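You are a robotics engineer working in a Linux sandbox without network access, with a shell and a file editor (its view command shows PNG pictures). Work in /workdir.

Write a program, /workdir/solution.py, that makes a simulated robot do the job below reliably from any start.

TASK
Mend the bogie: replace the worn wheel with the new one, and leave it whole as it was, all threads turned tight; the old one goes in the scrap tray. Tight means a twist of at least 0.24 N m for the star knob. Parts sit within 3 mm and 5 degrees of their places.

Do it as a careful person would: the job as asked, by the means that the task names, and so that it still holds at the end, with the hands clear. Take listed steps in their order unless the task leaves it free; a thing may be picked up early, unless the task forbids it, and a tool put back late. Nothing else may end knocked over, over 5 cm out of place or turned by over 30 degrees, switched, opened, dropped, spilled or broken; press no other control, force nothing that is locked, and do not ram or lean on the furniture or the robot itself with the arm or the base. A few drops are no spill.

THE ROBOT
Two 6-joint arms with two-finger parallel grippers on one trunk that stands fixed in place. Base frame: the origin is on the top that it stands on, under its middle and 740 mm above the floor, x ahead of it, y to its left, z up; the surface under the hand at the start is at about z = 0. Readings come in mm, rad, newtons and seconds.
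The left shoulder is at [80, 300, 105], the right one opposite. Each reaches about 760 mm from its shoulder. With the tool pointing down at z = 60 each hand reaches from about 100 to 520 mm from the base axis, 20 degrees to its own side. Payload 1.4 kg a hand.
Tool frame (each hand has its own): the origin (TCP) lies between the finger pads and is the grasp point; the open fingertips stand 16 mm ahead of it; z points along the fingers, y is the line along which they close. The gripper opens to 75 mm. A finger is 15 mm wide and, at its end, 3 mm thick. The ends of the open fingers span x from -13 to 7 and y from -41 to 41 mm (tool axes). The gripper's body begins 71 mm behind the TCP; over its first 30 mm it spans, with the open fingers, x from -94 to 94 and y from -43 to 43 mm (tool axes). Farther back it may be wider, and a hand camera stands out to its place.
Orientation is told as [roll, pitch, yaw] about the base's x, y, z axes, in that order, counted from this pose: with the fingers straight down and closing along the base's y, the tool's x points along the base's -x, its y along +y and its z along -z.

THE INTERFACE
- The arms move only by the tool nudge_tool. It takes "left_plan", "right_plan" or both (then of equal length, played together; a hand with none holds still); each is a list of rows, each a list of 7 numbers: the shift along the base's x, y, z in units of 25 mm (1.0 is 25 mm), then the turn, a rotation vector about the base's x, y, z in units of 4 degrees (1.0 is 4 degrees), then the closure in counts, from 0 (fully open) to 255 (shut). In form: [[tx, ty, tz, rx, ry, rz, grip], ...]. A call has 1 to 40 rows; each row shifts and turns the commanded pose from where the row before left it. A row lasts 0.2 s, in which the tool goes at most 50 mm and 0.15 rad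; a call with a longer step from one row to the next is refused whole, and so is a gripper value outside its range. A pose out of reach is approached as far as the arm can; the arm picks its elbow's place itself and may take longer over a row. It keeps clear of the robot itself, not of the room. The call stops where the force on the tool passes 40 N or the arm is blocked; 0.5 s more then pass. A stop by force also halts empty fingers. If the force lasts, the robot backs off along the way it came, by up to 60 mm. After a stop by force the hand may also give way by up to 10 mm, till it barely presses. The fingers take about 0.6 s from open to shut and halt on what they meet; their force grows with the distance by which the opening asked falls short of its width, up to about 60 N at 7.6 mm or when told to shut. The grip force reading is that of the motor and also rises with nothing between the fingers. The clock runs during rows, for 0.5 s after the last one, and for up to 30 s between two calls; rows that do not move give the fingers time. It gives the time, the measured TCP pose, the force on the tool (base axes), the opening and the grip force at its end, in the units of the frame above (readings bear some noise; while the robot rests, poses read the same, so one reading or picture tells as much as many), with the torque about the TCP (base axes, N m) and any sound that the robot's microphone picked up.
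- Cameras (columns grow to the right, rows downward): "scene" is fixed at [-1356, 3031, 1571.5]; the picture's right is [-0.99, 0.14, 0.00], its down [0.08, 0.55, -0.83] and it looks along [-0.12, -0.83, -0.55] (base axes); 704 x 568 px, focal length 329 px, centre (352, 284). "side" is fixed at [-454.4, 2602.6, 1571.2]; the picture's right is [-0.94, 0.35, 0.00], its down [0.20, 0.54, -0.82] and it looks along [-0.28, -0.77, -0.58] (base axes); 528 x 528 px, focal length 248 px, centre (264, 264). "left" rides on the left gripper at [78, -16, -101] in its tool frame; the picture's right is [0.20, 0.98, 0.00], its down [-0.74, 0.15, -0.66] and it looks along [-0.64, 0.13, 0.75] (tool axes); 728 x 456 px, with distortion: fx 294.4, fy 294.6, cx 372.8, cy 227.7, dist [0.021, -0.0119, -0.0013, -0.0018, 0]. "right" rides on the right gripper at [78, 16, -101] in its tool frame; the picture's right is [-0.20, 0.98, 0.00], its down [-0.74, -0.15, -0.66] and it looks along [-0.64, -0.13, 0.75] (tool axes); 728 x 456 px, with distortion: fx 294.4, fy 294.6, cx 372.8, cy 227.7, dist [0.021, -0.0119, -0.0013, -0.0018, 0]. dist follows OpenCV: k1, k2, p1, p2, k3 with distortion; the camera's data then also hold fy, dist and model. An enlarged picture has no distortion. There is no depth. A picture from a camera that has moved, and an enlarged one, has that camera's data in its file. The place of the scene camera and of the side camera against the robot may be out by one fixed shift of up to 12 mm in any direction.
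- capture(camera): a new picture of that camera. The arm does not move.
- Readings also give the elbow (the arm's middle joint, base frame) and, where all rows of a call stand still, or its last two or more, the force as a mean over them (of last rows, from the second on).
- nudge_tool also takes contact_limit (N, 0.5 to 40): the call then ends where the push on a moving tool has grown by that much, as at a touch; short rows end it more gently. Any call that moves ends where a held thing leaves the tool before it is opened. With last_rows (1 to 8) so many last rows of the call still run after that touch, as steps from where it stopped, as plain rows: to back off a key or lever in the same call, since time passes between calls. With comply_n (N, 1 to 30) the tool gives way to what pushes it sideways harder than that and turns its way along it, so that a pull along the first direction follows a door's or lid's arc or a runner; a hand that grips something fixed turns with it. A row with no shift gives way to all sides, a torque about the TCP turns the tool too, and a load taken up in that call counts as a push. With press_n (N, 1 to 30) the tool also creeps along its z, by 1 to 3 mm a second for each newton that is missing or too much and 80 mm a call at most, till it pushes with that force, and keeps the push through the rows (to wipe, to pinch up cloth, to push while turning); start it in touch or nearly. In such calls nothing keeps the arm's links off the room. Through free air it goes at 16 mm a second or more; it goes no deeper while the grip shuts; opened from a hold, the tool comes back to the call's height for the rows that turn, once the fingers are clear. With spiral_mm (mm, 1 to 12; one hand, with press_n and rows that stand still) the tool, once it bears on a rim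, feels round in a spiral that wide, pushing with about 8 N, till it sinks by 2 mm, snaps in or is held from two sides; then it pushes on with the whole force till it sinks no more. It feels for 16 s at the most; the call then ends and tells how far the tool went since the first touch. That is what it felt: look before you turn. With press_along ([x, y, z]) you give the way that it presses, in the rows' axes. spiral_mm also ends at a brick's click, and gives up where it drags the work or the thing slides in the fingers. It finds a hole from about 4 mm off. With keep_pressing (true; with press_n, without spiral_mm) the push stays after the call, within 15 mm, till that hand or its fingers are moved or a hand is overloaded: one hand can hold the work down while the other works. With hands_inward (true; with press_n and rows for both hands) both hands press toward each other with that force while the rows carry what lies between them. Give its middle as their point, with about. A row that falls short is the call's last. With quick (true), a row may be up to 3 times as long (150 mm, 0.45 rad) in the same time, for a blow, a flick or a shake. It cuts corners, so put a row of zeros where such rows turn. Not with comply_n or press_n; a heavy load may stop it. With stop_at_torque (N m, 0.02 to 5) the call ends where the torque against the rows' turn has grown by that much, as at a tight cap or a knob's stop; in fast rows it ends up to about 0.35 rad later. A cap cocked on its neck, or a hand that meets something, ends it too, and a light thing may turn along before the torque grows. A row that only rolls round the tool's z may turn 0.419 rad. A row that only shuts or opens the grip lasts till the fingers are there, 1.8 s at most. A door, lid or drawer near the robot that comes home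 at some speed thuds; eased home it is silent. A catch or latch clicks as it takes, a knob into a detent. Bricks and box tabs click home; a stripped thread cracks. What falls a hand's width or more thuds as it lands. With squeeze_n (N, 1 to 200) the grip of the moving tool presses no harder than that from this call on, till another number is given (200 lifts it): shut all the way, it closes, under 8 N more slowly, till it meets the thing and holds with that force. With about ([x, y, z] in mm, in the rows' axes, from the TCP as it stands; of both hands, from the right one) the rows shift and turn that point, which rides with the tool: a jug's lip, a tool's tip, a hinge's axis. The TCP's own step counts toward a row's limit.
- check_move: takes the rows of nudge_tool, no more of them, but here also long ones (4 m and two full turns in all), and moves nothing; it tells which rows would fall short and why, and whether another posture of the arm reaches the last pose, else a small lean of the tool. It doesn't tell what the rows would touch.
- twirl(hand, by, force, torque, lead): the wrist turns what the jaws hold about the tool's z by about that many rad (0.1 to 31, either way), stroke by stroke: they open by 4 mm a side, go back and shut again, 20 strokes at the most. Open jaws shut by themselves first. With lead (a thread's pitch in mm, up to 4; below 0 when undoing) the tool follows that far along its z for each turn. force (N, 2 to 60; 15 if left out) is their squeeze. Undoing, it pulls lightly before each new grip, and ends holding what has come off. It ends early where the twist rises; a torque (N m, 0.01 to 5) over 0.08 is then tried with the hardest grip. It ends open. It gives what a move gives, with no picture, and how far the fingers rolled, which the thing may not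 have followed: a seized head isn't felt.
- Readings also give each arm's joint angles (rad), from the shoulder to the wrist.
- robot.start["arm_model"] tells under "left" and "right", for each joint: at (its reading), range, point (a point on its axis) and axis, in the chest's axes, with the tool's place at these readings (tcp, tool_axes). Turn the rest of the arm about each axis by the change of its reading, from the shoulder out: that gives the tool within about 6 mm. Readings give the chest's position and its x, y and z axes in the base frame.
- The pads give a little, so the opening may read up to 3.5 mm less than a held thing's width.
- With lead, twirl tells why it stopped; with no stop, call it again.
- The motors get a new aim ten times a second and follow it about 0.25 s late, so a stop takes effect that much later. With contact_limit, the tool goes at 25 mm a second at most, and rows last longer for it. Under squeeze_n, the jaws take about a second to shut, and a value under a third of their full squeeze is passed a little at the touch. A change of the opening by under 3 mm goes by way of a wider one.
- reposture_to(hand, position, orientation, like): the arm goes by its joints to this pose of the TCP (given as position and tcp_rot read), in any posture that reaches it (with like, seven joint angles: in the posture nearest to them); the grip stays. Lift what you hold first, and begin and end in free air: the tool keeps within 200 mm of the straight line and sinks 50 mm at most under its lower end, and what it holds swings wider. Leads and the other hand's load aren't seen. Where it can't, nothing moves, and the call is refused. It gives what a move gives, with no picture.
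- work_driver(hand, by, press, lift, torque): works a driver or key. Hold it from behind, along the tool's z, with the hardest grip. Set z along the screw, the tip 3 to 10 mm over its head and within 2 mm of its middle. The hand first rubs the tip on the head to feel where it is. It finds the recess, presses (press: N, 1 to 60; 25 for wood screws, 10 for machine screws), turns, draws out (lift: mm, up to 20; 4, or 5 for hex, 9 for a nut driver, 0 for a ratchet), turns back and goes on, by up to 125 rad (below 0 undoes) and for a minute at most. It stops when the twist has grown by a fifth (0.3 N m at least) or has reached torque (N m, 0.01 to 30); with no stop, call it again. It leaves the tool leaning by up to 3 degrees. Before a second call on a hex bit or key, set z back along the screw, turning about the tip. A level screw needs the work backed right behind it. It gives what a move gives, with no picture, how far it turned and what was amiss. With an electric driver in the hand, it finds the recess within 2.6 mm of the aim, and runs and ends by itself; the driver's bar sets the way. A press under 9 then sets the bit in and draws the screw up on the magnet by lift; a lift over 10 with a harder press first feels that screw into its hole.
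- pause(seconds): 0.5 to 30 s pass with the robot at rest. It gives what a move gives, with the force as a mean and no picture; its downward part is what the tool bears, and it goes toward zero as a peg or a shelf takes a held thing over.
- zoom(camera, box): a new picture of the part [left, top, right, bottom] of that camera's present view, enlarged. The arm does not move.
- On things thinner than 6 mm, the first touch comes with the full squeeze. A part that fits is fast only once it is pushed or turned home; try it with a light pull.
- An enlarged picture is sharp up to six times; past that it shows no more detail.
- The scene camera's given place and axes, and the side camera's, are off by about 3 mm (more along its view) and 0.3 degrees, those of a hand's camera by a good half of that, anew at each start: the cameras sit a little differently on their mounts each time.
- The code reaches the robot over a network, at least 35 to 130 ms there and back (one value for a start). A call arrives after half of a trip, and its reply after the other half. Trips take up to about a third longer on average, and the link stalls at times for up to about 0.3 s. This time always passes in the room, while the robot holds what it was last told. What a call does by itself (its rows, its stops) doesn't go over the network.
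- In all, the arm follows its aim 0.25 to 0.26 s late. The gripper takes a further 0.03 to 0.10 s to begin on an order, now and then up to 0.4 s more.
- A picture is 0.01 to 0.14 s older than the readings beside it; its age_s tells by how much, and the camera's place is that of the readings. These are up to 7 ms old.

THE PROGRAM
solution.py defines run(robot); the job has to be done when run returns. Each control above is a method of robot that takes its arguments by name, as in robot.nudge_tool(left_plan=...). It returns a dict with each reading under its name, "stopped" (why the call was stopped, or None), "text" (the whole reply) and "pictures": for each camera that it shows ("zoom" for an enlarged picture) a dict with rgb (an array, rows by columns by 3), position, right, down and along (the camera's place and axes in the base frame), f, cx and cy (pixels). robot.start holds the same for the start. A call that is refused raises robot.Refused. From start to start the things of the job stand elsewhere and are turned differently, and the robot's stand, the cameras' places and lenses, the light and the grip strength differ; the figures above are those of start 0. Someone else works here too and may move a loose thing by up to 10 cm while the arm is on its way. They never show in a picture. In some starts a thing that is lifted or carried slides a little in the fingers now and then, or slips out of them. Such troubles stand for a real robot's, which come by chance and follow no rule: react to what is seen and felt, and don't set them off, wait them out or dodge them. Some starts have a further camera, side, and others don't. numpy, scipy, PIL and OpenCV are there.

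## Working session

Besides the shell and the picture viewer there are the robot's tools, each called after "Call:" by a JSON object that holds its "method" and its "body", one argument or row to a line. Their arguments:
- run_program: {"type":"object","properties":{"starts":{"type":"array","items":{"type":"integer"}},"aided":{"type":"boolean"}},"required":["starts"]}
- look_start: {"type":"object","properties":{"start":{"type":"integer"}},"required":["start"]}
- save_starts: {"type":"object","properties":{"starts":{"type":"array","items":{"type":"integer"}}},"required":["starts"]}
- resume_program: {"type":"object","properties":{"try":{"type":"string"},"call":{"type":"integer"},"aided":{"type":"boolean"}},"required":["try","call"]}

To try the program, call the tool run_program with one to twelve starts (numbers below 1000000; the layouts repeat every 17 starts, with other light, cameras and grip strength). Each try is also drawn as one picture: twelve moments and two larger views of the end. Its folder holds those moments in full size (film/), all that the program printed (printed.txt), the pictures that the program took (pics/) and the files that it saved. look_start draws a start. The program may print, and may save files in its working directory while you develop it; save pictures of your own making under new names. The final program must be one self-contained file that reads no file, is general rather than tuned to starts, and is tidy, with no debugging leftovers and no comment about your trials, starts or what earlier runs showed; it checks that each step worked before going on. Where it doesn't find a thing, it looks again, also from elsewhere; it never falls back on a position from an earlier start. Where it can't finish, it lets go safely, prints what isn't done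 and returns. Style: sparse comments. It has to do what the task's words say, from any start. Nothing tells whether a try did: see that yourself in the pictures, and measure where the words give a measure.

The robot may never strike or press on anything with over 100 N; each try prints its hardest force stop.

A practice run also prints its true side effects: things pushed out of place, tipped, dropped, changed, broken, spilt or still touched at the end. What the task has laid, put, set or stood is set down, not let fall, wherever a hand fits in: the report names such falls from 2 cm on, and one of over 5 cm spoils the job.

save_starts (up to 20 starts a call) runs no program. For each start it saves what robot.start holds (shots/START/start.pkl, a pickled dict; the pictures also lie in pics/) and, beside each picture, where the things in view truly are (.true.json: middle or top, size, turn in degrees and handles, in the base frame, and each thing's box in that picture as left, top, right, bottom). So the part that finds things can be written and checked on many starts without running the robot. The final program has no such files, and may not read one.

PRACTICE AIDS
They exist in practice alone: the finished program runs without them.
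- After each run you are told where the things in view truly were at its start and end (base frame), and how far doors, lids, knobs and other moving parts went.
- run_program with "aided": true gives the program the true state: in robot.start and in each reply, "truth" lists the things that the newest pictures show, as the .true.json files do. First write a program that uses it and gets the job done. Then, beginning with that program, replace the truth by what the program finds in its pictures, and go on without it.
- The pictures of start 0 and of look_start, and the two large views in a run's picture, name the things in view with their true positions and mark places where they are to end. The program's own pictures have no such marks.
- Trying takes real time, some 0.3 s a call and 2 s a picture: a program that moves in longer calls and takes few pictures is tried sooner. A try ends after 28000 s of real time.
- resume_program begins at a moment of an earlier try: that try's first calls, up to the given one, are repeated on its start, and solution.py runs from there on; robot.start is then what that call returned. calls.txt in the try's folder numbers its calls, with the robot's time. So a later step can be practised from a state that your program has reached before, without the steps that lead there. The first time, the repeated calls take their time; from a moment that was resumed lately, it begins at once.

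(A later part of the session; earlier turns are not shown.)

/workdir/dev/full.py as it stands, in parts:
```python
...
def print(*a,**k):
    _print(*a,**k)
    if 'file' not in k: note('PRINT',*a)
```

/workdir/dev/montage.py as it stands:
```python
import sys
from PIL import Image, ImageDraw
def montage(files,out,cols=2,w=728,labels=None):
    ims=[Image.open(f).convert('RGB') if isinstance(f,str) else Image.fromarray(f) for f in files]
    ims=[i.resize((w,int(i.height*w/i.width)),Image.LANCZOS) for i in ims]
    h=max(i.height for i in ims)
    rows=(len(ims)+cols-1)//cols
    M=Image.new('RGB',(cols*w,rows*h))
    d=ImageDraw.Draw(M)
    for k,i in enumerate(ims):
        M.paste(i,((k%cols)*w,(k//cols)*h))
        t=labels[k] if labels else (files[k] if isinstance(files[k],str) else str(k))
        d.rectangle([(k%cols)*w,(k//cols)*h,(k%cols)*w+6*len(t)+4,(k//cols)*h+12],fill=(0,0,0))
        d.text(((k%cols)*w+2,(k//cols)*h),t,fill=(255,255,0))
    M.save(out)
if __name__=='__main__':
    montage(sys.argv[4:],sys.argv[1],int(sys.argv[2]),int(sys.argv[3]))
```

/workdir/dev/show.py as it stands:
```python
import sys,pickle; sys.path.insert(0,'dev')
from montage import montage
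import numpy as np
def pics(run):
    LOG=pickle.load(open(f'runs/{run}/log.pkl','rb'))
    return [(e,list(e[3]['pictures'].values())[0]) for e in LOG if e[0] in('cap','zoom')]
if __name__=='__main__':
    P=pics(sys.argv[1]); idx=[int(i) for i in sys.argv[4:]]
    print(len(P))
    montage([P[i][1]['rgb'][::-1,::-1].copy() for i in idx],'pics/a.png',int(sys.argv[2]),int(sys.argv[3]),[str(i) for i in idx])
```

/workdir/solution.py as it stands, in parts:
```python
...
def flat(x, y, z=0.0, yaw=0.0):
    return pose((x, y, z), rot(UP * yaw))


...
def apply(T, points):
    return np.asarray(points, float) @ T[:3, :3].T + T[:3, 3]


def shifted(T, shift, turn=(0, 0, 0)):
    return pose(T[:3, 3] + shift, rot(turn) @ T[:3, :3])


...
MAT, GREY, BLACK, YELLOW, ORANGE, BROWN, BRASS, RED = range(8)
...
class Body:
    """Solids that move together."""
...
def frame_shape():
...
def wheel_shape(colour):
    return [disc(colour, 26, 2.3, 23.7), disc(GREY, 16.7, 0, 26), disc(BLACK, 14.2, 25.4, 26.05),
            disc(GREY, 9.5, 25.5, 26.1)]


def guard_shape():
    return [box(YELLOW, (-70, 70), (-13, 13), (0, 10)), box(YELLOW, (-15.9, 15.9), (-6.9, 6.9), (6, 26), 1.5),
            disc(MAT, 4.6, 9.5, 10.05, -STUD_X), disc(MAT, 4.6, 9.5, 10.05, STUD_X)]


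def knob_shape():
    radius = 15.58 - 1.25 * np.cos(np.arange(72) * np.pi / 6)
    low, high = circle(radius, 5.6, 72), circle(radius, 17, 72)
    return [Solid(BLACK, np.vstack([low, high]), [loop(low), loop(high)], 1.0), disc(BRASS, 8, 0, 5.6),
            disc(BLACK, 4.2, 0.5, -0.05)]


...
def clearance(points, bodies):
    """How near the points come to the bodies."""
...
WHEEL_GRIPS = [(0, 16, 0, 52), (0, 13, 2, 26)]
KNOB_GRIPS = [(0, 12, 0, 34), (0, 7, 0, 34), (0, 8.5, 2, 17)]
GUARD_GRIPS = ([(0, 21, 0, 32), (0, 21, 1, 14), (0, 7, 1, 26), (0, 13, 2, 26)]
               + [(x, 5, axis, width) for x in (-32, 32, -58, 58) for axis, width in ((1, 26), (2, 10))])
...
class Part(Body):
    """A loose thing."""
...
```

```bash
cd /workdir; cat dev/sh3.py; for s in 3000 3010 3007; do ls runs/042_start$s/pics | grep png | tr '\n' ' '; echo; done; cat runs/042_start3007/printed.txt; head -30 runs/042_start3007/calls.txt | cut -c1-200
```

```text
from common import *
import glob
ims=[];names=[]
for a in sys.argv[3:]:
    run,idx=a.split(':')
    for i in idx.split(','):
        f=glob.glob(f'/workdir/runs/{run}/pics/{int(i):03}_*.png')[0]
        ims.append(cv2.imread(f)[::-1,::-1,::-1].copy()); names.append(run[-2:]+':'+i)
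montage(ims,'pics/a.png',int(sys.argv[1]),int(sys.argv[2]),names)
000_left.png 000_right.png 000_scene.png 000_side.png 003_zoom.png 006_left.png 009_left.png 011_left.png 014_left.png 015_left.png 018_left.png 020_left.png 023_left.png 025_zoom.png 058_zoom.png 062_zoom.png 065_zoom.png 068_zoom.png 097_zoom.png 101_zoom.png 104_zoom.png 108_zoom.png 113_zoom.png 117_zoom.png 120_zoom.png 123_zoom.png 129_zoom.png 132_left.png 134_zoom.png 138_zoom.png 143_zoom.png 146_right.png 148_right.png 150_right.png 152_zoom.png 158_zoom.png 161_zoom.png 164_zoom.png 169_zoom.png 170_left.png 173_zoom.png 179_zoom.png 182_zoom.png 184_zoom.png 186_zoom.png 189_zoom.png 195_zoom.png 199_zoom.png 203_zoom.png 206_zoom.png 211_zoom.png 215_zoom.png 217_zoom.png 220_zoom.png 224_zoom.png 227_zoom.png 233_zoom.png 236_zoom.png 238_zoom.png 241_zoom.png 244_zoom.png 248_zoom.png 251_zoom.png 257_zoom.png 260_zoom.png 262_zoom.png 267_zoom.png 271_zoom.png 273_zoom.png 308_zoom.png 310_zoom.png 342_zoom.png 
000_left.png 000_right.png 000_scene.png 000_side.png 003_zoom.png 006_left.png 008_left.png 011_left.png 013_left.png 014_left.png 017_left.png 020_left.png 022_left.png 025_left.png 028_left.png 031_zoom.png 063_zoom.png 067_zoom.png 070_zoom.png 073_zoom.png 103_zoom.png 106_zoom.png 110_zoom.png 113_zoom.png 118_zoom.png 122_zoom.png 125_zoom.png 129_zoom.png 134_zoom.png 138_left.png 141_left.png 143_zoom.png 146_zoom.png 150_zoom.png 155_zoom.png 158_zoom.png 160_zoom.png 161_zoom.png 164_zoom.png 167_zoom.png 171_zoom.png 174_zoom.png 179_zoom.png 183_zoom.png 185_zoom.png 188_zoom.png 192_zoom.png 195_zoom.png 201_zoom.png 204_zoom.png 206_zoom.png 210_zoom.png 214_zoom.png 218_zoom.png 223_zoom.png 226_zoom.png 228_zoom.png 231_zoom.png 235_zoom.png 239_zoom.png 241_zoom.png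 286_zoom.png 288_zoom.png 321_zoom.png 
000_left.png 000_right.png 000_scene.png 000_side.png 003_zoom.png 006_left.png 008_left.png 011_left.png 013_left.png 014_left.png 017_left.png 020_left.png 022_zoom.png 055_zoom.png 060_zoom.png 063_zoom.png 066_zoom.png 096_zoom.png 100_zoom.png 103_zoom.png 106_zoom.png 112_zoom.png 115_zoom.png 119_zoom.png 122_zoom.png 127_zoom.png 131_left.png 133_zoom.png 136_zoom.png 140_zoom.png 145_zoom.png 148_zoom.png 150_zoom.png 152_zoom.png 156_zoom.png 163_zoom.png 165_zoom.png 169_zoom.png 173_zoom.png 178_zoom.png 182_left.png 184_left.png 187_left.png 189_left.png 192_left.png 195_zoom.png 202_zoom.png 205_zoom.png 207_zoom.png 218_zoom.png 224_zoom.png 228_zoom.png 232_zoom.png 235_zoom.png 241_zoom.png 244_zoom.png 246_zoom.png 250_zoom.png 254_zoom.png 257_zoom.png 263_zoom.png 266_zoom.png 268_zoom.png 274_zoom.png 278_zoom.png 280_zoom.png 312_zoom.png 314_zoom.png 346_zoom.png 
Trying again: the guard isn't in the fingers.
Done: the new wheel is in, both knobs are tight and the worn wheel is in the scrap tray.
1 1.8 s nudge_tool
2 3.8 s nudge_tool
3 3.9 s zoom
4 6.5 s nudge_tool
5 6.5 s capture
6 10.7 s nudge_tool
7 10.7 s capture
8 13.8 s nudge_tool
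9 13.9 s capture
10 17.8 s nudge_tool
11 17.8 s capture
12 19.7 s capture
13 22.8 s nudge_tool
14 22.9 s capture
15 27.2 s nudge_tool
16 27.2 s capture
17 31.8 s nudge_tool
18 31.9 s zoom
19 36.2 s nudge_tool
20 40.2 s nudge_tool
21 44.8 s nudge_tool
22 48.8 s nudge_tool
23 53.4 s nudge_tool
24 57.4 s nudge_tool
25 61.9 s nudge_tool
26 65.9 s nudge_tool
27 70.5 s nudge_tool
28 74.5 s nudge_tool
29 79.1 s nudge_tool
30 83.1 s nudge_tool
```

```bash
cd /workdir; OMP_NUM_THREADS=1 python3 dev/sh3.py 3 520 042_start3000:134,138,342 042_start3010:174,286,321 042_start3007:178,182,184
```

```text
(no output)
```

View /workdir/pics/a.png

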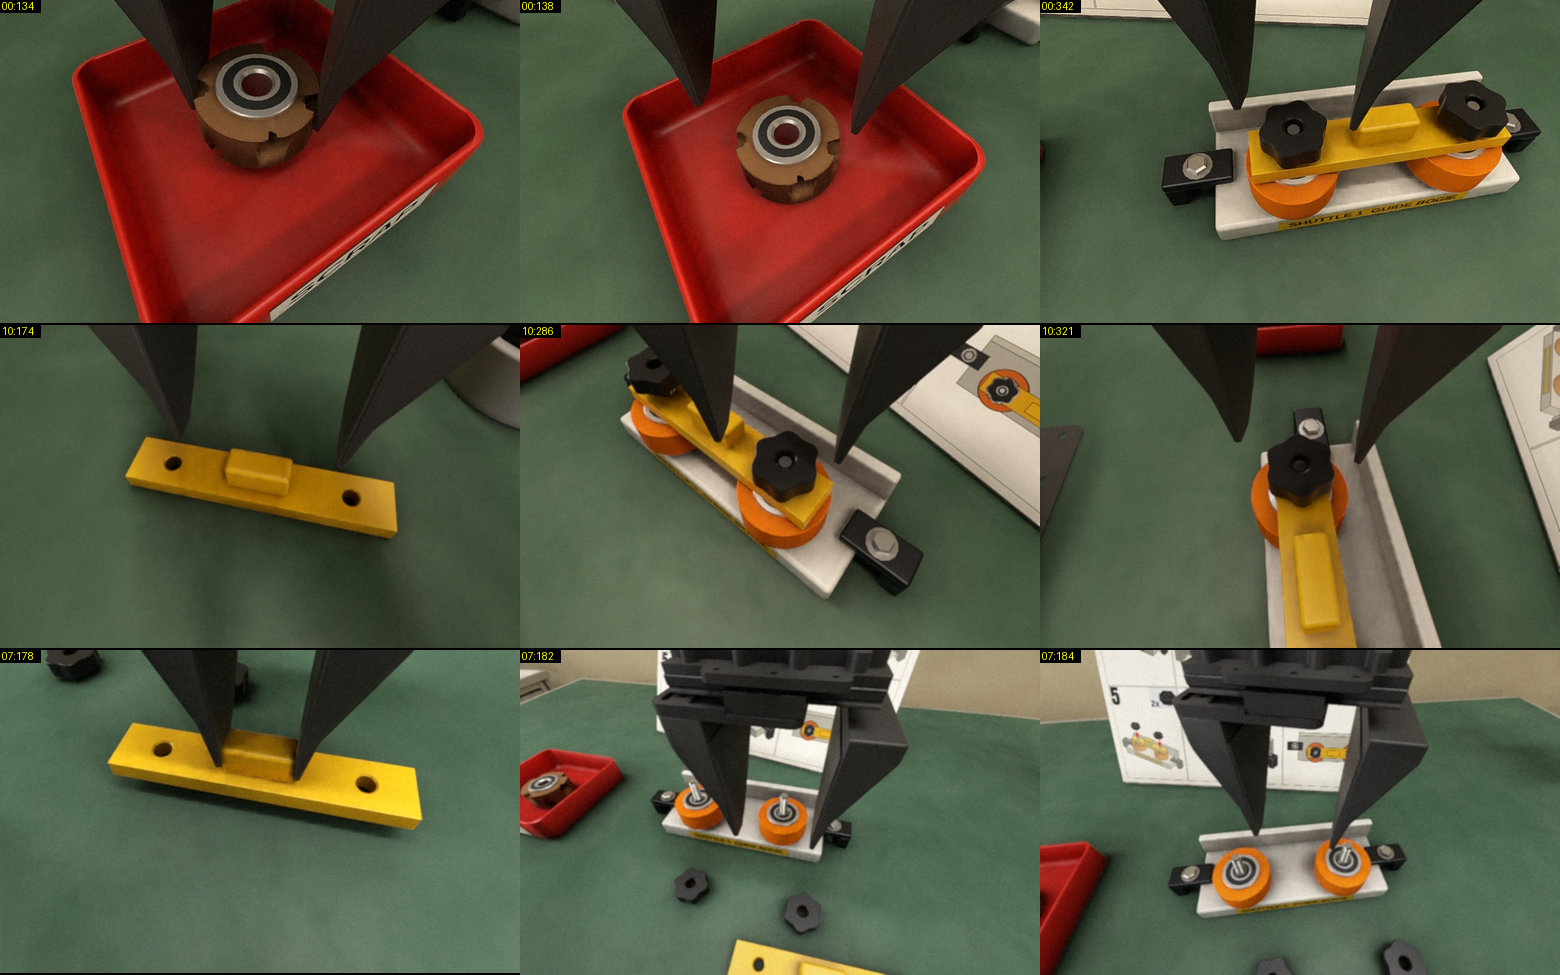

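Call:
{"method": "run_program", "body": {
  "starts": [3012,3013,3014,3015,3016,3017,3018,3019,3020,3021,3022,3025]
}}

```text
start 3012: the program ran to its end; ended at 760 s after 334 calls; force stops 0; side effects: none; picture: runs/043_start3012/film.png
truly, at the start (base frame, mm): scrap tray middle [309.0, 430.0, 18.0], turned -90.0 degrees; leaflet middle [579.0, 105.0, 133.0], turned -83.0 degrees
truly, at the end (base frame, mm): wheel middle [309.0, 198.0, 38.0], turned -90.0 degrees; wheel middle [309.0, 102.0, 38.0], turned -9.0 degrees; wheel guard middle [309.0, 150.0, 65.0], turned -90.0 degrees; star knob middle [309.0, 198.0, 70.0], turned -144.0 degrees; star knob middle [309.0, 102.0, 70.0], turned -30.0 degrees; worn wheel middle [311.0, 432.0, 17.0], turned -43.0 degrees; scrap tray middle [309.0, 430.0, 18.0], turned -90.0 degrees
Trying again: the new wheel isn't in the fingers.
Done: the new wheel is in, both knobs are tight and the worn wheel is in the scrap tray.

start 3013: the program ran to its end; ended at 672 s after 262 calls; force stops 0; side effects: none; picture: runs/043_start3013/film.png
truly, at the start (base frame, mm): wheel middle [430.0, 199.0, 13.0], turned 34.0 degrees; scrap tray top [309.0, 430.0, 4.0], turned -90.0 degrees; scrap tray middle [309.0, 430.0, 18.0], turned -90.0 degrees; leaflet middle [638.0, 241.0, 133.0], turned -83.0 degrees
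truly, at the end (base frame, mm): wheel middle [309.0, 198.0, 38.0], turned -90.0 degrees; wheel middle [309.0, 102.0, 38.0], turned 24.0 degrees; wheel guard middle [309.0, 150.0, 65.0], turned -90.0 degrees; star knob middle [309.0, 198.0, 70.0], turned -124.0 degrees; star knob middle [309.0, 102.0, 70.0], turned -6.0 degrees; worn wheel middle [309.0, 431.0, 17.0], turned -43.0 degrees; scrap tray top [309.0, 430.0, 4.0], turned -90.0 degrees; scrap tray middle [309.0, 430.0, 18.0], turned -90.0 degrees
Done: the new wheel is in, both knobs are tight and the worn wheel is in the scrap tray.

start 3014: the program ran to its end; ended at 694 s after 280 calls; force stops 0; side effects: none; picture: runs/043_start3014/film.png
truly, at the start (base frame, mm): scrap tray top [259.0, 430.0, 4.0], turned -90.0 degrees; scrap tray middle [259.0, 430.0, 18.0], turned -90.0 degrees; leaflet middle [577.0, 137.0, 133.0], turned -91.0 degrees
truly, at the end (base frame, mm): wheel middle [259.0, 198.0, 38.0], turned -90.0 degrees; wheel middle [259.0, 102.0, 38.0], turned -7.0 degrees; wheel guard middle [259.0, 150.0, 65.0], turned -90.0 degrees; star knob middle [259.0, 198.0, 70.0], turned 153.0 degrees; star knob middle [259.0, 102.0, 70.0], turned -65.0 degrees; worn wheel middle [261.0, 430.0, 17.0], turned -5.0 degrees; scrap tray top [259.0, 430.0, 4.0], turned -90.0 degrees; scrap tray middle [259.0, 430.0, 18.0], turned -90.0 degrees; leaflet middle [577.0, 137.0, 133.0], turned -91.0 degrees
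Done: the new wheel is in, both knobs are tight and the worn wheel is in the scrap tray.

start 3015: the program ran to its end; ended at 706 s after 284 calls; force stops 0; side effects: none; picture: runs/043_start3015/film.png
truly, at the start (base frame, mm): scrap tray top [309.0, 430.0, 4.0], turned -90.0 degrees; leaflet middle [575.0, 214.0, 133.0], turned -80.0 degrees; scrap tray middle [309.0, 430.0, 18.0], turned -90.0 degrees
truly, at the end (base frame, mm): wheel middle [309.0, 198.0, 38.0], turned -90.0 degrees; wheel middle [309.0, 102.0, 38.0], turned 81.0 degrees; wheel guard middle [309.0, 150.0, 65.0], turned -91.0 degrees; star knob middle [309.0, 198.0, 70.0], turned -92.0 degrees; star knob middle [309.0, 102.0, 70.0], turned 170.0 degrees; worn wheel middle [308.0, 430.0, 17.0], turned -41.0 degrees; scrap tray top [309.0, 430.0, 4.0], turned -90.0 degrees; scrap tray middle [309.0, 430.0, 18.0], turned -90.0 degrees; leaflet middle [575.0, 214.0, 133.0], turned -80.0 degrees
Done: the new wheel is in, both knobs are tight and the worn wheel is in the scrap tray.

start 3016: the program ran to its end; ended at 888 s after 444 calls; force stops 0; side effects: none; picture: runs/043_start3016/film.png
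truly, at the start (base frame, mm): wheel middle [323.0, -197.0, 13.0], turned -62.0 degrees; scrap tray top [309.0, 430.0, 4.0], turned -90.0 degrees; leaflet middle [514.0, 141.0, 133.0], turned -90.0 degrees; scrap tray middle [309.0, 430.0, 18.0], turned -90.0 degrees
truly, at the end (base frame, mm): wheel middle [309.0, 198.0, 38.0], turned -90.0 degrees; wheel middle [309.0, 102.0, 38.0], turned 49.0 degrees; wheel guard middle [309.0, 150.0, 65.0], turned -90.0 degrees; star knob middle [309.0, 198.0, 70.0], turned -97.0 degrees; star knob middle [309.0, 102.0, 70.0], turned 68.0 degrees; worn wheel middle [313.0, 430.0, 17.0], turned -42.0 degrees; scrap tray middle [309.0, 430.0, 18.0], turned -90.0 degrees; leaflet middle [514.0, 141.0, 133.0], turned -90.0 degrees
Trying again: the guard isn't in the fingers.
Done: the new wheel is in, both knobs are tight and the worn wheel is in the scrap tray.

start 3017: the program ran to its end; ended at 712 s after 289 calls; force stops 0; side effects: none; picture: runs/043_start3017/film.png
truly, at the start (base frame, mm): wheel middle [394.0, 169.0, 38.0], turned -135.0 degrees; wheel guard middle [360.0, 135.0, 65.0], turned -135.0 degrees; star knob middle [394.0, 169.0, 70.0], turned -135.0 degrees; scrap tray top [558.0, 333.0, 4.0], turned -135.0 degrees; scrap tray middle [558.0, 333.0, 18.0], turned -135.0 degrees; leaflet middle [638.0, 0.0, 133.0], turned -147.0 degrees
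truly, at the end (base frame, mm): wheel middle [394.0, 169.0, 38.0], turned -135.0 degrees; wheel middle [326.0, 101.0, 38.0], turned -7.0 degrees; wheel guard middle [360.0, 135.0, 65.0], turned -135.0 degrees; star knob middle [394.0, 169.0, 70.0], turned -155.0 degrees; star knob middle [326.0, 101.0, 70.0], turned -99.0 degrees; worn wheel middle [561.0, 331.0, 17.0], turned 172.0 degrees; scrap tray top [558.0, 333.0, 4.0], turned -135.0 degrees; scrap tray middle [558.0, 333.0, 18.0], turned -135.0 degrees
Done: the new wheel is in, both knobs are tight and the worn wheel is in the scrap tray.

start 3018: the program ran to its end; ended at 771 s after 349 calls; force stops 0; side effects: none; picture: runs/043_start3018/film.png
truly, at the start (base frame, mm): wheel middle [259.0, 248.0, 38.0], turned -90.0 degrees; wheel middle [150.0, 205.0, 13.0], turned -49.0 degrees; wheel guard middle [259.0, 200.0, 65.0], turned -90.0 degrees; star knob middle [259.0, 248.0, 70.0], turned -90.0 degrees; star knob middle [259.0, 152.0, 70.0], turned -90.0 degrees; worn wheel middle [259.0, 152.0, 38.0], turned -90.0 degrees; scrap tray top [259.0, 480.0, 4.0], turned -90.0 degrees; leaflet middle [496.0, 166.0, 133.0], turned -72.0 degrees; scrap tray middle [259.0, 480.0, 18.0], turned -90.0 degrees
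truly, at the end (base frame, mm): wheel middle [259.0, 248.0, 38.0], turned -90.0 degrees; wheel middle [259.0, 152.0, 38.0], turned 27.0 degrees; wheel guard middle [259.0, 200.0, 65.0], turned -91.0 degrees; star knob middle [259.0, 248.0, 70.0], turned -36.0 degrees; star knob middle [259.0, 152.0, 70.0], turned 25.0 degrees; scrap tray top [259.0, 480.0, 4.0], turned -90.0 degrees; scrap tray middle [259.0, 480.0, 18.0], turned -90.0 degrees; leaflet middle [496.0, 166.0, 133.0], turned -72.0 degrees
Done: the new wheel is in, both knobs are tight and the worn wheel is in the scrap tray.

start 3019: the program ran to its end; ended at 743 s after 306 calls; force stops 0; side effects: none; picture: runs/043_start3019/film.png
truly, at the start (base frame, mm): wheel middle [156.0, -10.0, 13.0], turned -108.0 degrees; scrap tray top [259.0, 430.0, 4.0], turned -90.0 degrees; scrap tray middle [259.0, 430.0, 18.0], turned -90.0 degrees; leaflet middle [519.0, 17.0, 133.0], turned -89.0 degrees
truly, at the end (base frame, mm): wheel middle [259.0, 198.0, 38.0], turned -90.0 degrees; wheel middle [259.0, 102.0, 38.0], turned -67.0 degrees; wheel guard middle [259.0, 150.0, 65.0], turned -90.0 degrees; star knob middle [259.0, 198.0, 70.0], turned 177.0 degrees; star knob middle [259.0, 102.0, 70.0], turned -88.0 degrees; worn wheel middle [261.0, 431.0, 17.0], turned -53.0 degrees; scrap tray top [259.0, 430.0, 4.0], turned -90.0 degrees; scrap tray middle [259.0, 430.0, 18.0], turned -90.0 degrees
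Done: the new wheel is in, both knobs are tight and the worn wheel is in the scrap tray.

start 3020: the program ran to its end; ended at 659 s after 280 calls; force stops 0; side effects: none; picture: runs/043_start3020/film.png
truly, at the start (base frame, mm): wheel middle [309.0, 298.0, 38.0], turned -90.0 degrees; wheel guard middle [309.0, 250.0, 65.0], turned -90.0 degrees; star knob middle [309.0, 298.0, 70.0], turned -90.0 degrees; leaflet middle [570.0, 316.0, 133.0], turned -103.0 degrees; scrap tray middle [309.0, 530.0, 18.0], turned -90.0 degrees
truly, at the end (base frame, mm): wheel middle [309.0, 298.0, 38.0], turned -90.0 degrees; wheel middle [309.0, 202.0, 38.0], turned -168.0 degrees; wheel guard middle [308.0, 250.0, 65.0], turned -90.0 degrees; star knob middle [309.0, 298.0, 70.0], turned -29.0 degrees; worn wheel middle [313.0, 529.0, 17.0], turned -26.0 degrees; scrap tray middle [309.0, 530.0, 18.0], turned -90.0 degrees; leaflet middle [570.0, 316.0, 133.0], turned -103.0 degrees
Done: the new wheel is in, both knobs are tight and the worn wheel is in the scrap tray.

start 3021: the program ran to its end; ended at 835 s after 355 calls; force stops 0; side effects: none; picture: runs/043_start3021/film.png
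truly, at the start (base frame, mm): wheel middle [309.0, 198.0, 38.0], turned -90.0 degrees; wheel middle [418.0, -126.0, 13.0], turned -4.0 degrees; wheel guard middle [309.0, 150.0, 65.0], turned -90.0 degrees; star knob middle [309.0, 198.0, 70.0], turned -90.0 degrees; star knob middle [309.0, 102.0, 70.0], turned -90.0 degrees; worn wheel middle [309.0, 102.0, 38.0], turned -90.0 degrees; scrap tray top [309.0, 430.0, 4.0], turned -90.0 degrees; leaflet middle [583.0, 262.0, 133.0], turned -90.0 degrees; scrap tray middle [309.0, 430.0, 18.0], turned -90.0 degrees
truly, at the end (base frame, mm): wheel middle [309.0, 198.0, 38.0], turned -90.0 degrees; wheel middle [309.0, 102.0, 38.0], turned 71.0 degrees; wheel guard middle [309.0, 150.0, 65.0], turned -90.0 degrees; star knob middle [309.0, 198.0, 70.0], turned -128.0 degrees; star knob middle [309.0, 102.0, 70.0], turned -142.0 degrees; worn wheel middle [310.0, 430.0, 17.0], turned -48.0 degrees; scrap tray top [309.0, 430.0, 4.0], turned -90.0 degrees; scrap tray middle [309.0, 430.0, 18.0], turned -90.0 degrees; leaflet middle [583.0, 262.0, 133.0], turned -90.0 degrees
Trying again: the guard isn't in the fingers.
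Trying again: the worn wheel doesn't come free.
Done: the new wheel is in, both knobs are tight and the worn wheel is in the scrap tray.

start 3022: the program ran to its end; ended at 846 s after 385 calls; force stops 0; side effects: none; picture: runs/043_start3022/film.png
truly, at the start (base frame, mm): wheel middle [128.0, 7.0, 13.0], turned -158.0 degrees; leaflet middle [494.0, 202.0, 133.0], turned -83.0 degrees; scrap tray middle [209.0, 430.0, 18.0], turned -90.0 degrees
truly, at the end (base frame, mm): wheel middle [209.0, 198.0, 38.0], turned -90.0 degrees; wheel middle [209.0, 102.0, 38.0], turned 123.0 degrees; wheel guard middle [209.0, 150.0, 65.0], turned -91.0 degrees; star knob middle [209.0, 198.0, 70.0], turned -29.0 degrees; star knob middle [209.0, 102.0, 70.0], turned -155.0 degrees; worn wheel middle [207.0, 432.0, 17.0], turned -35.0 degrees; scrap tray top [209.0, 430.0, 4.0], turned -90.0 degrees; scrap tray middle [209.0, 430.0, 18.0], turned -90.0 degrees; leaflet middle [494.0, 202.0, 133.0], turned -83.0 degrees
Done: the new wheel is in, both knobs are tight and the worn wheel is in the scrap tray.

start 3025: the program ran to its end; ended at 672 s after 285 calls; force stops 0; side effects: none; picture: runs/043_start3025/film.png
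truly, at the start (base frame, mm): wheel middle [309.0, 248.0, 38.0], turned -90.0 degrees; scrap tray top [309.0, 480.0, 4.0], turned -90.0 degrees; scrap tray middle [309.0, 480.0, 18.0], turned -90.0 degrees; leaflet middle [581.0, 70.0, 133.0], turned -79.0 degrees
truly, at the end (base frame, mm): wheel middle [309.0, 248.0, 38.0], turned -90.0 degrees; wheel middle [309.0, 152.0, 38.0], turned 178.0 degrees; wheel guard middle [309.0, 200.0, 65.0], turned -90.0 degrees; star knob middle [309.0, 248.0, 70.0], turned -31.0 degrees; star knob middle [309.0, 152.0, 70.0], turned -149.0 degrees; worn wheel middle [309.0, 481.0, 17.0], turned -36.0 degrees; scrap tray top [309.0, 480.0, 4.0], turned -90.0 degrees; scrap tray middle [309.0, 480.0, 18.0], turned -90.0 degrees; leaflet middle [581.0, 70.0, 133.0], turned -79.0 degrees
Done: the new wheel is in, both knobs are tight and the worn wheel is in the scrap tray.
```

```bash
cd /workdir; for s in 3018 3020 3012 3016 3021; do echo $s; ls runs/043_start$s/pics | grep png | sed 's/.png//; s/_zoom/z/; s/_left/L/; s/_right/R/' | tr '\n' ' '; echo; done
```

```text
3018
000L 000R 000_scene 000_side 003z 006L 008L 011L 013L 014L 017L 020L 022L 025L 028L 031z 068z 072z 075z 078L 082L 085z 116z 119z 123z 126z 131z 135z 138z 141z 147z 150L 153z 156z 163z 179z 182z 184z 188z 191z 194z 198z 201z 205z 209z 212z 218z 221z 223z 225z 229z 233z 238z 241z 243z 246z 251z 254z 259z 263z 266z 269L 272z 278z 281z 284z 287L 291z 296z 299z 302z 305L 309z 314z 317z 319z 326z 330z 332z 363z 365z 396z 
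3020
000L 000R 000_scene 000_side 003z 006L 008L 011L 013L 014L 017L 020L 022z 054z 059z 062z 065z 095z 098z 102z 105z 111z 114z 118z 121z 126z 130L 132z 135z 139z 144z 147z 149z 152z 155z 161z 165z 169z 174z 177z 179z 182z 187z 190z 195z 199z 201z 207z 211z 214z 220z 223z 225z 229z 237z 242z 244z 276z 278z 323z 
3012
000L 000R 000_scene 000_side 003z 006L 008L 011L 014L 015L 018L 020L 023L 026z 061z 065z 068z 071z 099z 103z 106z 110z 115z 119z 122z 125z 131z 134L 136z 140z 145z 148R 150R 152R 154z 160z 165L 168L 170L 172L 176L 179z 184z 187z 189z 193z 196z 202z 206z 209z 215z 218z 220z 225z 234z 237z 246z 250z 253z 259z 262z 264z 268z 272z 275z 281z 284z 286z 289z 293z 295z 329z 331z 379z 
3016
000L 000R 000_scene 000_side 003z 006L 008L 011L 013L 014L 017L 020L 023z 055z 059z 062z 065z 095z 098z 102z 105z 111z 115L 119L 122z 129z 133z 136z 139z 144z 148z 151z 154z 161z 164L 166z 170z 175z 177R 180R 182R 184z 189z 193z 196z 200z 206z 209z 211z 213z 216z 217z 221z 235z 238z 240z 244z 247z 253z 256z 258z 263z 280z 283z 291z 294z 299z 306z 316z 319z 324z 327z 329z 338z 342z 345z 346L 348L 350L 353L 355L 357L 359L 361L 363L 367z 372z 375z 377z 381z 385z 387z 419z 421z 492z 
3021
000L 000R 000_scene 000_side 003z 006L 009L 011L 014L 015L 018L 020L 023z 055z 059z 062z 065z 095z 098z 102z 105z 111z 115L 119L 122z 129L 131L 133L 136L 138L 140L 142L 145L 147L 149L 151L 154L 158z 160R 163R 165R 166R 168R 172R 176z 182z 185L 187z 190z 195z 200z 203z 207z 211z 216z 220z 222z 223z 226z 229z 230z 234z 237z 243z 246z 249z 252z 257z 260z 263z 265z 270z 274z 277z 282z 286z 288z 291z 294z 298z 301z 302L 305z 311z 314z 316z 318z 322z 324z 356z 359z 403z 
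```

```bash
cd /workdir; OMP_NUM_THREADS=1 python3 dev/sh3.py 4 400 043_start3018:156,396 043_start3020:276,323 043_start3021:111,115,119,122,129,131,140,147,158,160,168,172,176,182,185,187; sed -n 95,140p runs/043_start3021/calls.txt | tr '\n' ';'
```

```text
95 272.9 s check_move;96 275.5 s nudge_tool;97 276.9 s nudge_tool;98 279.5 s nudge_tool;99 281.2 s nudge_tool;100 281.3 s capture;101 284.6 s nudge_tool;102 284.7 s capture;103 289.4 s nudge_tool;104 289.4 s capture;105 294.1 s nudge_tool;106 294.2 s capture;107 298.2 s nudge_tool;108 298.3 s capture;109 305.5 s nudge_tool;110 305.6 s capture;111 308.7 s nudge_tool;112 308.7 s capture;113 312.6 s nudge_tool;114 312.6 s capture;115 317.1 s nudge_tool;116 317.2 s capture;117 320.8 s nudge_tool;118 320.9 s capture;119 326.0 s nudge_tool;120 326.1 s capture;121 330.7 s nudge_tool;122 330.7 s capture;123 336.0 s nudge_tool;124 337.8 s nudge_tool;125 339.7 s nudge_tool;126 339.8 s zoom;127 345.8 s nudge_tool;128 345.9 s capture;129 349.1 s nudge_tool;130 349.1 s capture;131 353.1 s nudge_tool;132 353.1 s capture;133 353.8 s capture;134 359.9 s nudge_tool;135 360.0 s capture;136 364.4 s check_move;137 367.5 s nudge_tool;138 367.5 s capture;139 378.4 s nudge_tool;140 379.3 s check_move;
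```

View /workdir/pics/a.png

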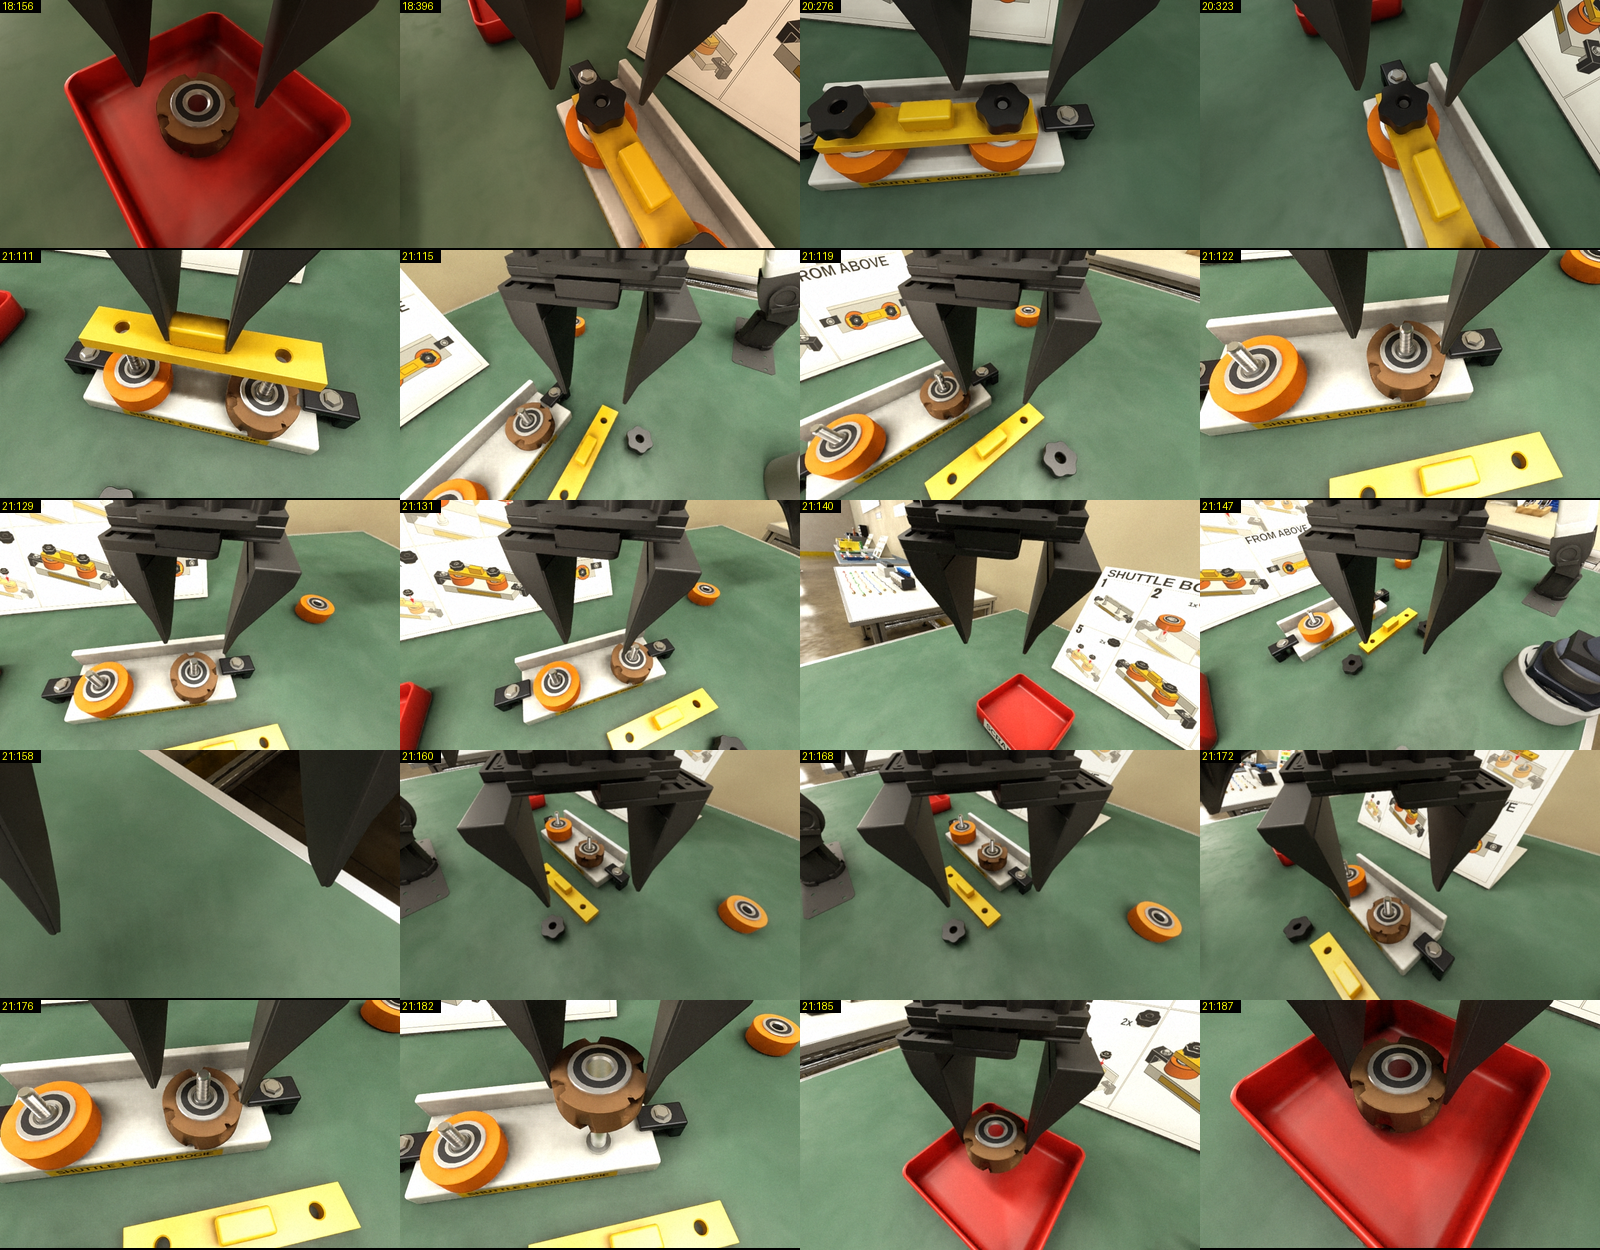

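```bash
cd /workdir; cat dev/common.py; cat runs/043_start3021/pics/129_left.json; ls dev | tr '\n' ' '; cat dev/replay.py
```

```text
import sys,pickle,glob,time,json,os; sys.path.insert(0,'/workdir/dev')
for _f in sorted(glob.glob('/workdir/src/*.py')): exec(compile(open(_f).read(),_f,'exec'))
from show import pics
from montage import montage
np.set_printoptions(precision=2,suppress=True,linewidth=170)
def draw(v,bodies,s=1.0):
    im=cv2.resize(v.rgb.clip(0,255).astype('u1'),None,fx=s,fy=s,interpolation=cv2.INTER_CUBIC)
    for b in bodies:
        if not hasattr(b,'debug'): continue
        local,found,normals,w,miss=b.debug[:5]
        for p,m,ww in zip(v.project(apply(b.pose,local)),miss,w):
            q=tuple(int(x) for x in np.clip(((p+.5)*s-.5)*16,-1e6,1e6))
            cv2.circle(im,q,14,(0,0,255) if ww<.1 else (0,255,255) if abs(m)<1.2 else (255,0,255),-1,cv2.LINE_AA,4)
    return im[::-1,::-1].copy()
def toolp(r,h): return pose(r[h+'_position'],Rotation.from_euler('xyz',r[h+'_tcp_rot']).as_matrix()@FINGERS_DOWN)
DEG=np.array([1,1,1,57.3,57.3,57.3])
class FakeRobot:
    def __init__(s,start=0): s.start=pickle.load(open(f'/workdir/shots/{start}/start.pkl','rb'))
def log(run): return pickle.load(open(f'/workdir/runs/{run}/log.pkl','rb'))
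def pic_of(e):
    p=dict(list(e[3]['pictures'].values())[0]); p['rgb']=cv2.imdecode(p['rgb'],1); return p
class _U(pickle.Unpickler):
    def persistent_load(s,n): return None if n=='robot' else globals()[n]
def state(run,n): return _U(open(f'/workdir/runs/{run}/s{n:03}.pkl','rb')).load()[0]
def view_at(arm,e):
    arm.note(e[3]) if arm.side+'_position' in e[3] else None
    v=View(pic_of(e)); v.camera=arm.tool@arm.mount; return v
def pz(T): return f'{T[:3,3].round(2)} rot {np.degrees(unrot(T[:3,:3])).round(2)}'
{"position": [240.8, 116.0, 220.3], "right": [0.1707, 0.9849, 0.028], "down": [0.7766, -0.152, 0.6113], "along": [0.6064, -0.0826, -0.7908], "f": 294.4, "cx": 372.8, "cy": 227.7, "fy": 294.6, "dist": [0.021, -0.0119, -0.0013, -0.0018, 0], "model": "radial", "age_s": 0.101}C.pkl breakaway.py common.py drop.py ed.py fitfing.py fitgeo.py fitgeo2.py fr.pkl fr.py fr2.py fr3.py full.py g.pkl geo.py harness.py keep0.pkl keep8.pkl kin.py lg.py map.py mk.sh montage.py mv.py replay.py sh.py sh2.py sh3.py show.py slide.py t1.py t10.py t11.py t12.py t13.py t14.py t15.py t16.py t17.py t18.py t19.py t2.py t20.py t21.py t22.py t23.py t24.py t25.py t26.py t27.py t3.py t30.py t31.py t32.py t33.py t34.py t35.py t36.py t37.py t38.py t39.py t4.py t40.py t41.py t42.py t5.py t6.py t7.py t8.py t9.py tr.py w1.py x1.py x2.py x3.py x4.py x5.py xlib.py y0.py y1.py y2.py y3.py y4.py y5.py y6.py y7.py z1.py z2.py z3.py z4.py # replay a logged run through its own build and snapshot the job before every find/grasp/free_spot
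import sys,os,pickle,cv2,numpy as np
sol,run=sys.argv[1:3]
d=f'/tmp/replay/{run}'; os.makedirs(d,exist_ok=True); os.chdir(d)
G={'__name__':'__main__x'}; exec(compile(open(sol).read(),sol,'exec'),G)
L=pickle.load(open(f'/workdir/runs/{run}/log.pkl','rb'))
class Refused(Exception): pass
class Fake:
    Refused=Refused
    def __init__(s): s.i=0; s.start=pickle.load(open(f'/workdir/runs/{run}/begin.pkl','rb'))
    def __getattr__(s,name):
        def f(**kw):
            if s.i>=len(L): sys.exit()
            n,nm,k,r=L[s.i]; s.i+=1
            assert nm==name,(n,nm,name)
            r=dict(r); r['pictures']={a:{**v,'rgb':cv2.imdecode(v['rgb'],1)} for a,v in r['pictures'].items()}; return r
        return f
G['overlay']=lambda *a: None
def snap(name):
    f=getattr(G['Job'],name)
    def g(s,*a,**k):
        R=G['R']; args=[('view',x.camera,x.hand) if isinstance(x,G['View']) else x for x in a]
        part=[x.name for x in a if isinstance(x,G['Part'])]
        with open(f'{name}_{R.n:03}_{"".join(part).replace(" ","")}.pkl','wb') as o: G['_P'](o).dump((s,args,R.last.get('truth')))
        return f(s,*a,**k)
    setattr(G['Job'],name,g)
for n in ('find','grasp','free_spot','set_down','clear_hand','examine','approach','confirm'): snap(n)
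G['run'](Fake())
```

```bash
cd /workdir; cat > /tmp/t_lean.py <<'E'
import sys; sys.path.insert(0,'/workdir'); sys.dont_write_bytecode=True
from solution import *
B=np.eye(4)
fixed=[Body(frame_shape(),B)]
for name,shape,seat,grips in (("w",wheel_shape(BROWN),flat(48,0,25),WHEEL_GRIPS),("g",guard_shape(),flat(0,0,52),GUARD_GRIPS),("k",knob_shape(),flat(48,0,69.5),KNOB_GRIPS)):
    p=Part(name,shape,seat,grips)
    for d in ((0,0,0),(1,0,0),(2,0,0),(0,0,2),(0,0,-3)):
        print(name,d,round(clearance(apply(shifted(seat,d),p.points),fixed),2))
E
OMP_NUM_THREADS=1 python3 /tmp/t_lean.py
```

```text
w (0, 0, 0) -5.95
w (1, 0, 0) -4.96
w (2, 0, 0) -3.97
w (0, 0, 2) -5.95
w (0, 0, -3) -5.95
g (0, 0, 0) -2.0
g (1, 0, 0) -2.0
g (2, 0, 0) -1.79
g (0, 0, 2) -3.77
g (0, 0, -3) -3.0
k (0, 0, 0) -3.77
k (1, 0, 0) -2.78
k (2, 0, 0) -1.79
k (0, 0, 2) -3.77
k (0, 0, -3) -3.77
```

```bash
cd /workdir; OMP_NUM_THREADS=1 python3 dev/sh3.py 4 400 043_start3016:342,345,346,348,350,353,355,357,359,361,363,367 043_start3018:75,78,82,266,269,284,287,305; awk '{print $1":"$2":"$4}' runs/043_start3016/calls.txt | tail -110 | tr '\n' ' '
```

```text
335:614.8:nudge_tool 336:615.6:nudge_tool 337:616.4:nudge_tool 338:616.4:zoom 339:617.6:nudge_tool 340:618.6:nudge_tool 341:620.5:nudge_tool 342:620.6:zoom 343:623.3:nudge_tool 344:623.4:zoom 345:627.4:nudge_tool 346:631.9:nudge_tool 347:636.5:nudge_tool 348:641.1:nudge_tool 349:645.7:nudge_tool 350:650.7:nudge_tool 351:655.3:nudge_tool 352:659.9:nudge_tool 353:664.5:nudge_tool 354:669.9:nudge_tool 355:674.6:nudge_tool 356:680.0:nudge_tool 357:684.6:nudge_tool 358:690.8:nudge_tool 359:695.4:nudge_tool 360:699.6:nudge_tool 361:704.2:nudge_tool 362:717.1:nudge_tool 363:718.3:nudge_tool 364:722.9:nudge_tool 365:730.2:nudge_tool 366:731.0:nudge_tool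 367:731.8:nudge_tool 368:732.6:nudge_tool 369:733.3:nudge_tool 370:734.3:nudge_tool 371:735.3:nudge_tool 372:737.3:nudge_tool 373:737.3:zoom 374:740.8:nudge_tool 375:740.9:zoom 376:745.6:nudge_tool 377:751.8:nudge_tool 378:756.4:nudge_tool 379:763.4:nudge_tool 380:768.0:nudge_tool 381:774.2:nudge_tool 382:778.8:nudge_tool 383:784.2:nudge_tool 384:788.8:nudge_tool 385:795.4:nudge_tool 386:800.0:nudge_tool 387:805.4:nudge_tool 388:810.0:nudge_tool 389:816.2:nudge_tool 390:820.8:nudge_tool 391:826.6:nudge_tool 392:831.2:nudge_tool 393:833.4:nudge_tool 394:834.1:nudge_tool 395:835.1:nudge_tool 396:836.0:nudge_tool 397:837.0:nudge_tool 398:837.7:nudge_tool 399:838.6:nudge_tool 400:839.5:nudge_tool 401:840.2:nudge_tool 402:841.0:nudge_tool 403:841.8:nudge_tool 404:842.6:nudge_tool 405:843.4:nudge_tool 406:844.1:nudge_tool 407:844.9:nudge_tool 408:845.7:nudge_tool 409:846.6:nudge_tool 410:847.4:nudge_tool 411:848.1:nudge_tool 412:848.9:nudge_tool 413:849.7:nudge_tool 414:850.5:nudge_tool 415:851.2:nudge_tool 416:852.0:nudge_tool 417:852.8:nudge_tool 418:853.6:nudge_tool 419:854.3:nudge_tool 420:855.1:nudge_tool 421:855.9:nudge_tool 422:856.7:nudge_tool 423:857.7:nudge_tool 424:858.6:nudge_tool 425:859.5:nudge_tool 426:860.3:nudge_tool 427:861.2:nudge_tool 428:862.0:nudge_tool 429:862.8:nudge_tool 430:863.6:nudge_tool 431:864.3:nudge_tool 432:868.9:nudge_tool 433:874.6:nudge_tool 434:875.4:nudge_tool 435:876.1:nudge_tool 436:876.9:nudge_tool 437:877.7:nudge_tool 438:878.5:nudge_tool 439:879.2:nudge_tool 440:880.2:nudge_tool 441:881.2:nudge_tool 442:883.2:nudge_tool 443:883.2:zoom 444:888.0:nudge_tool 
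```

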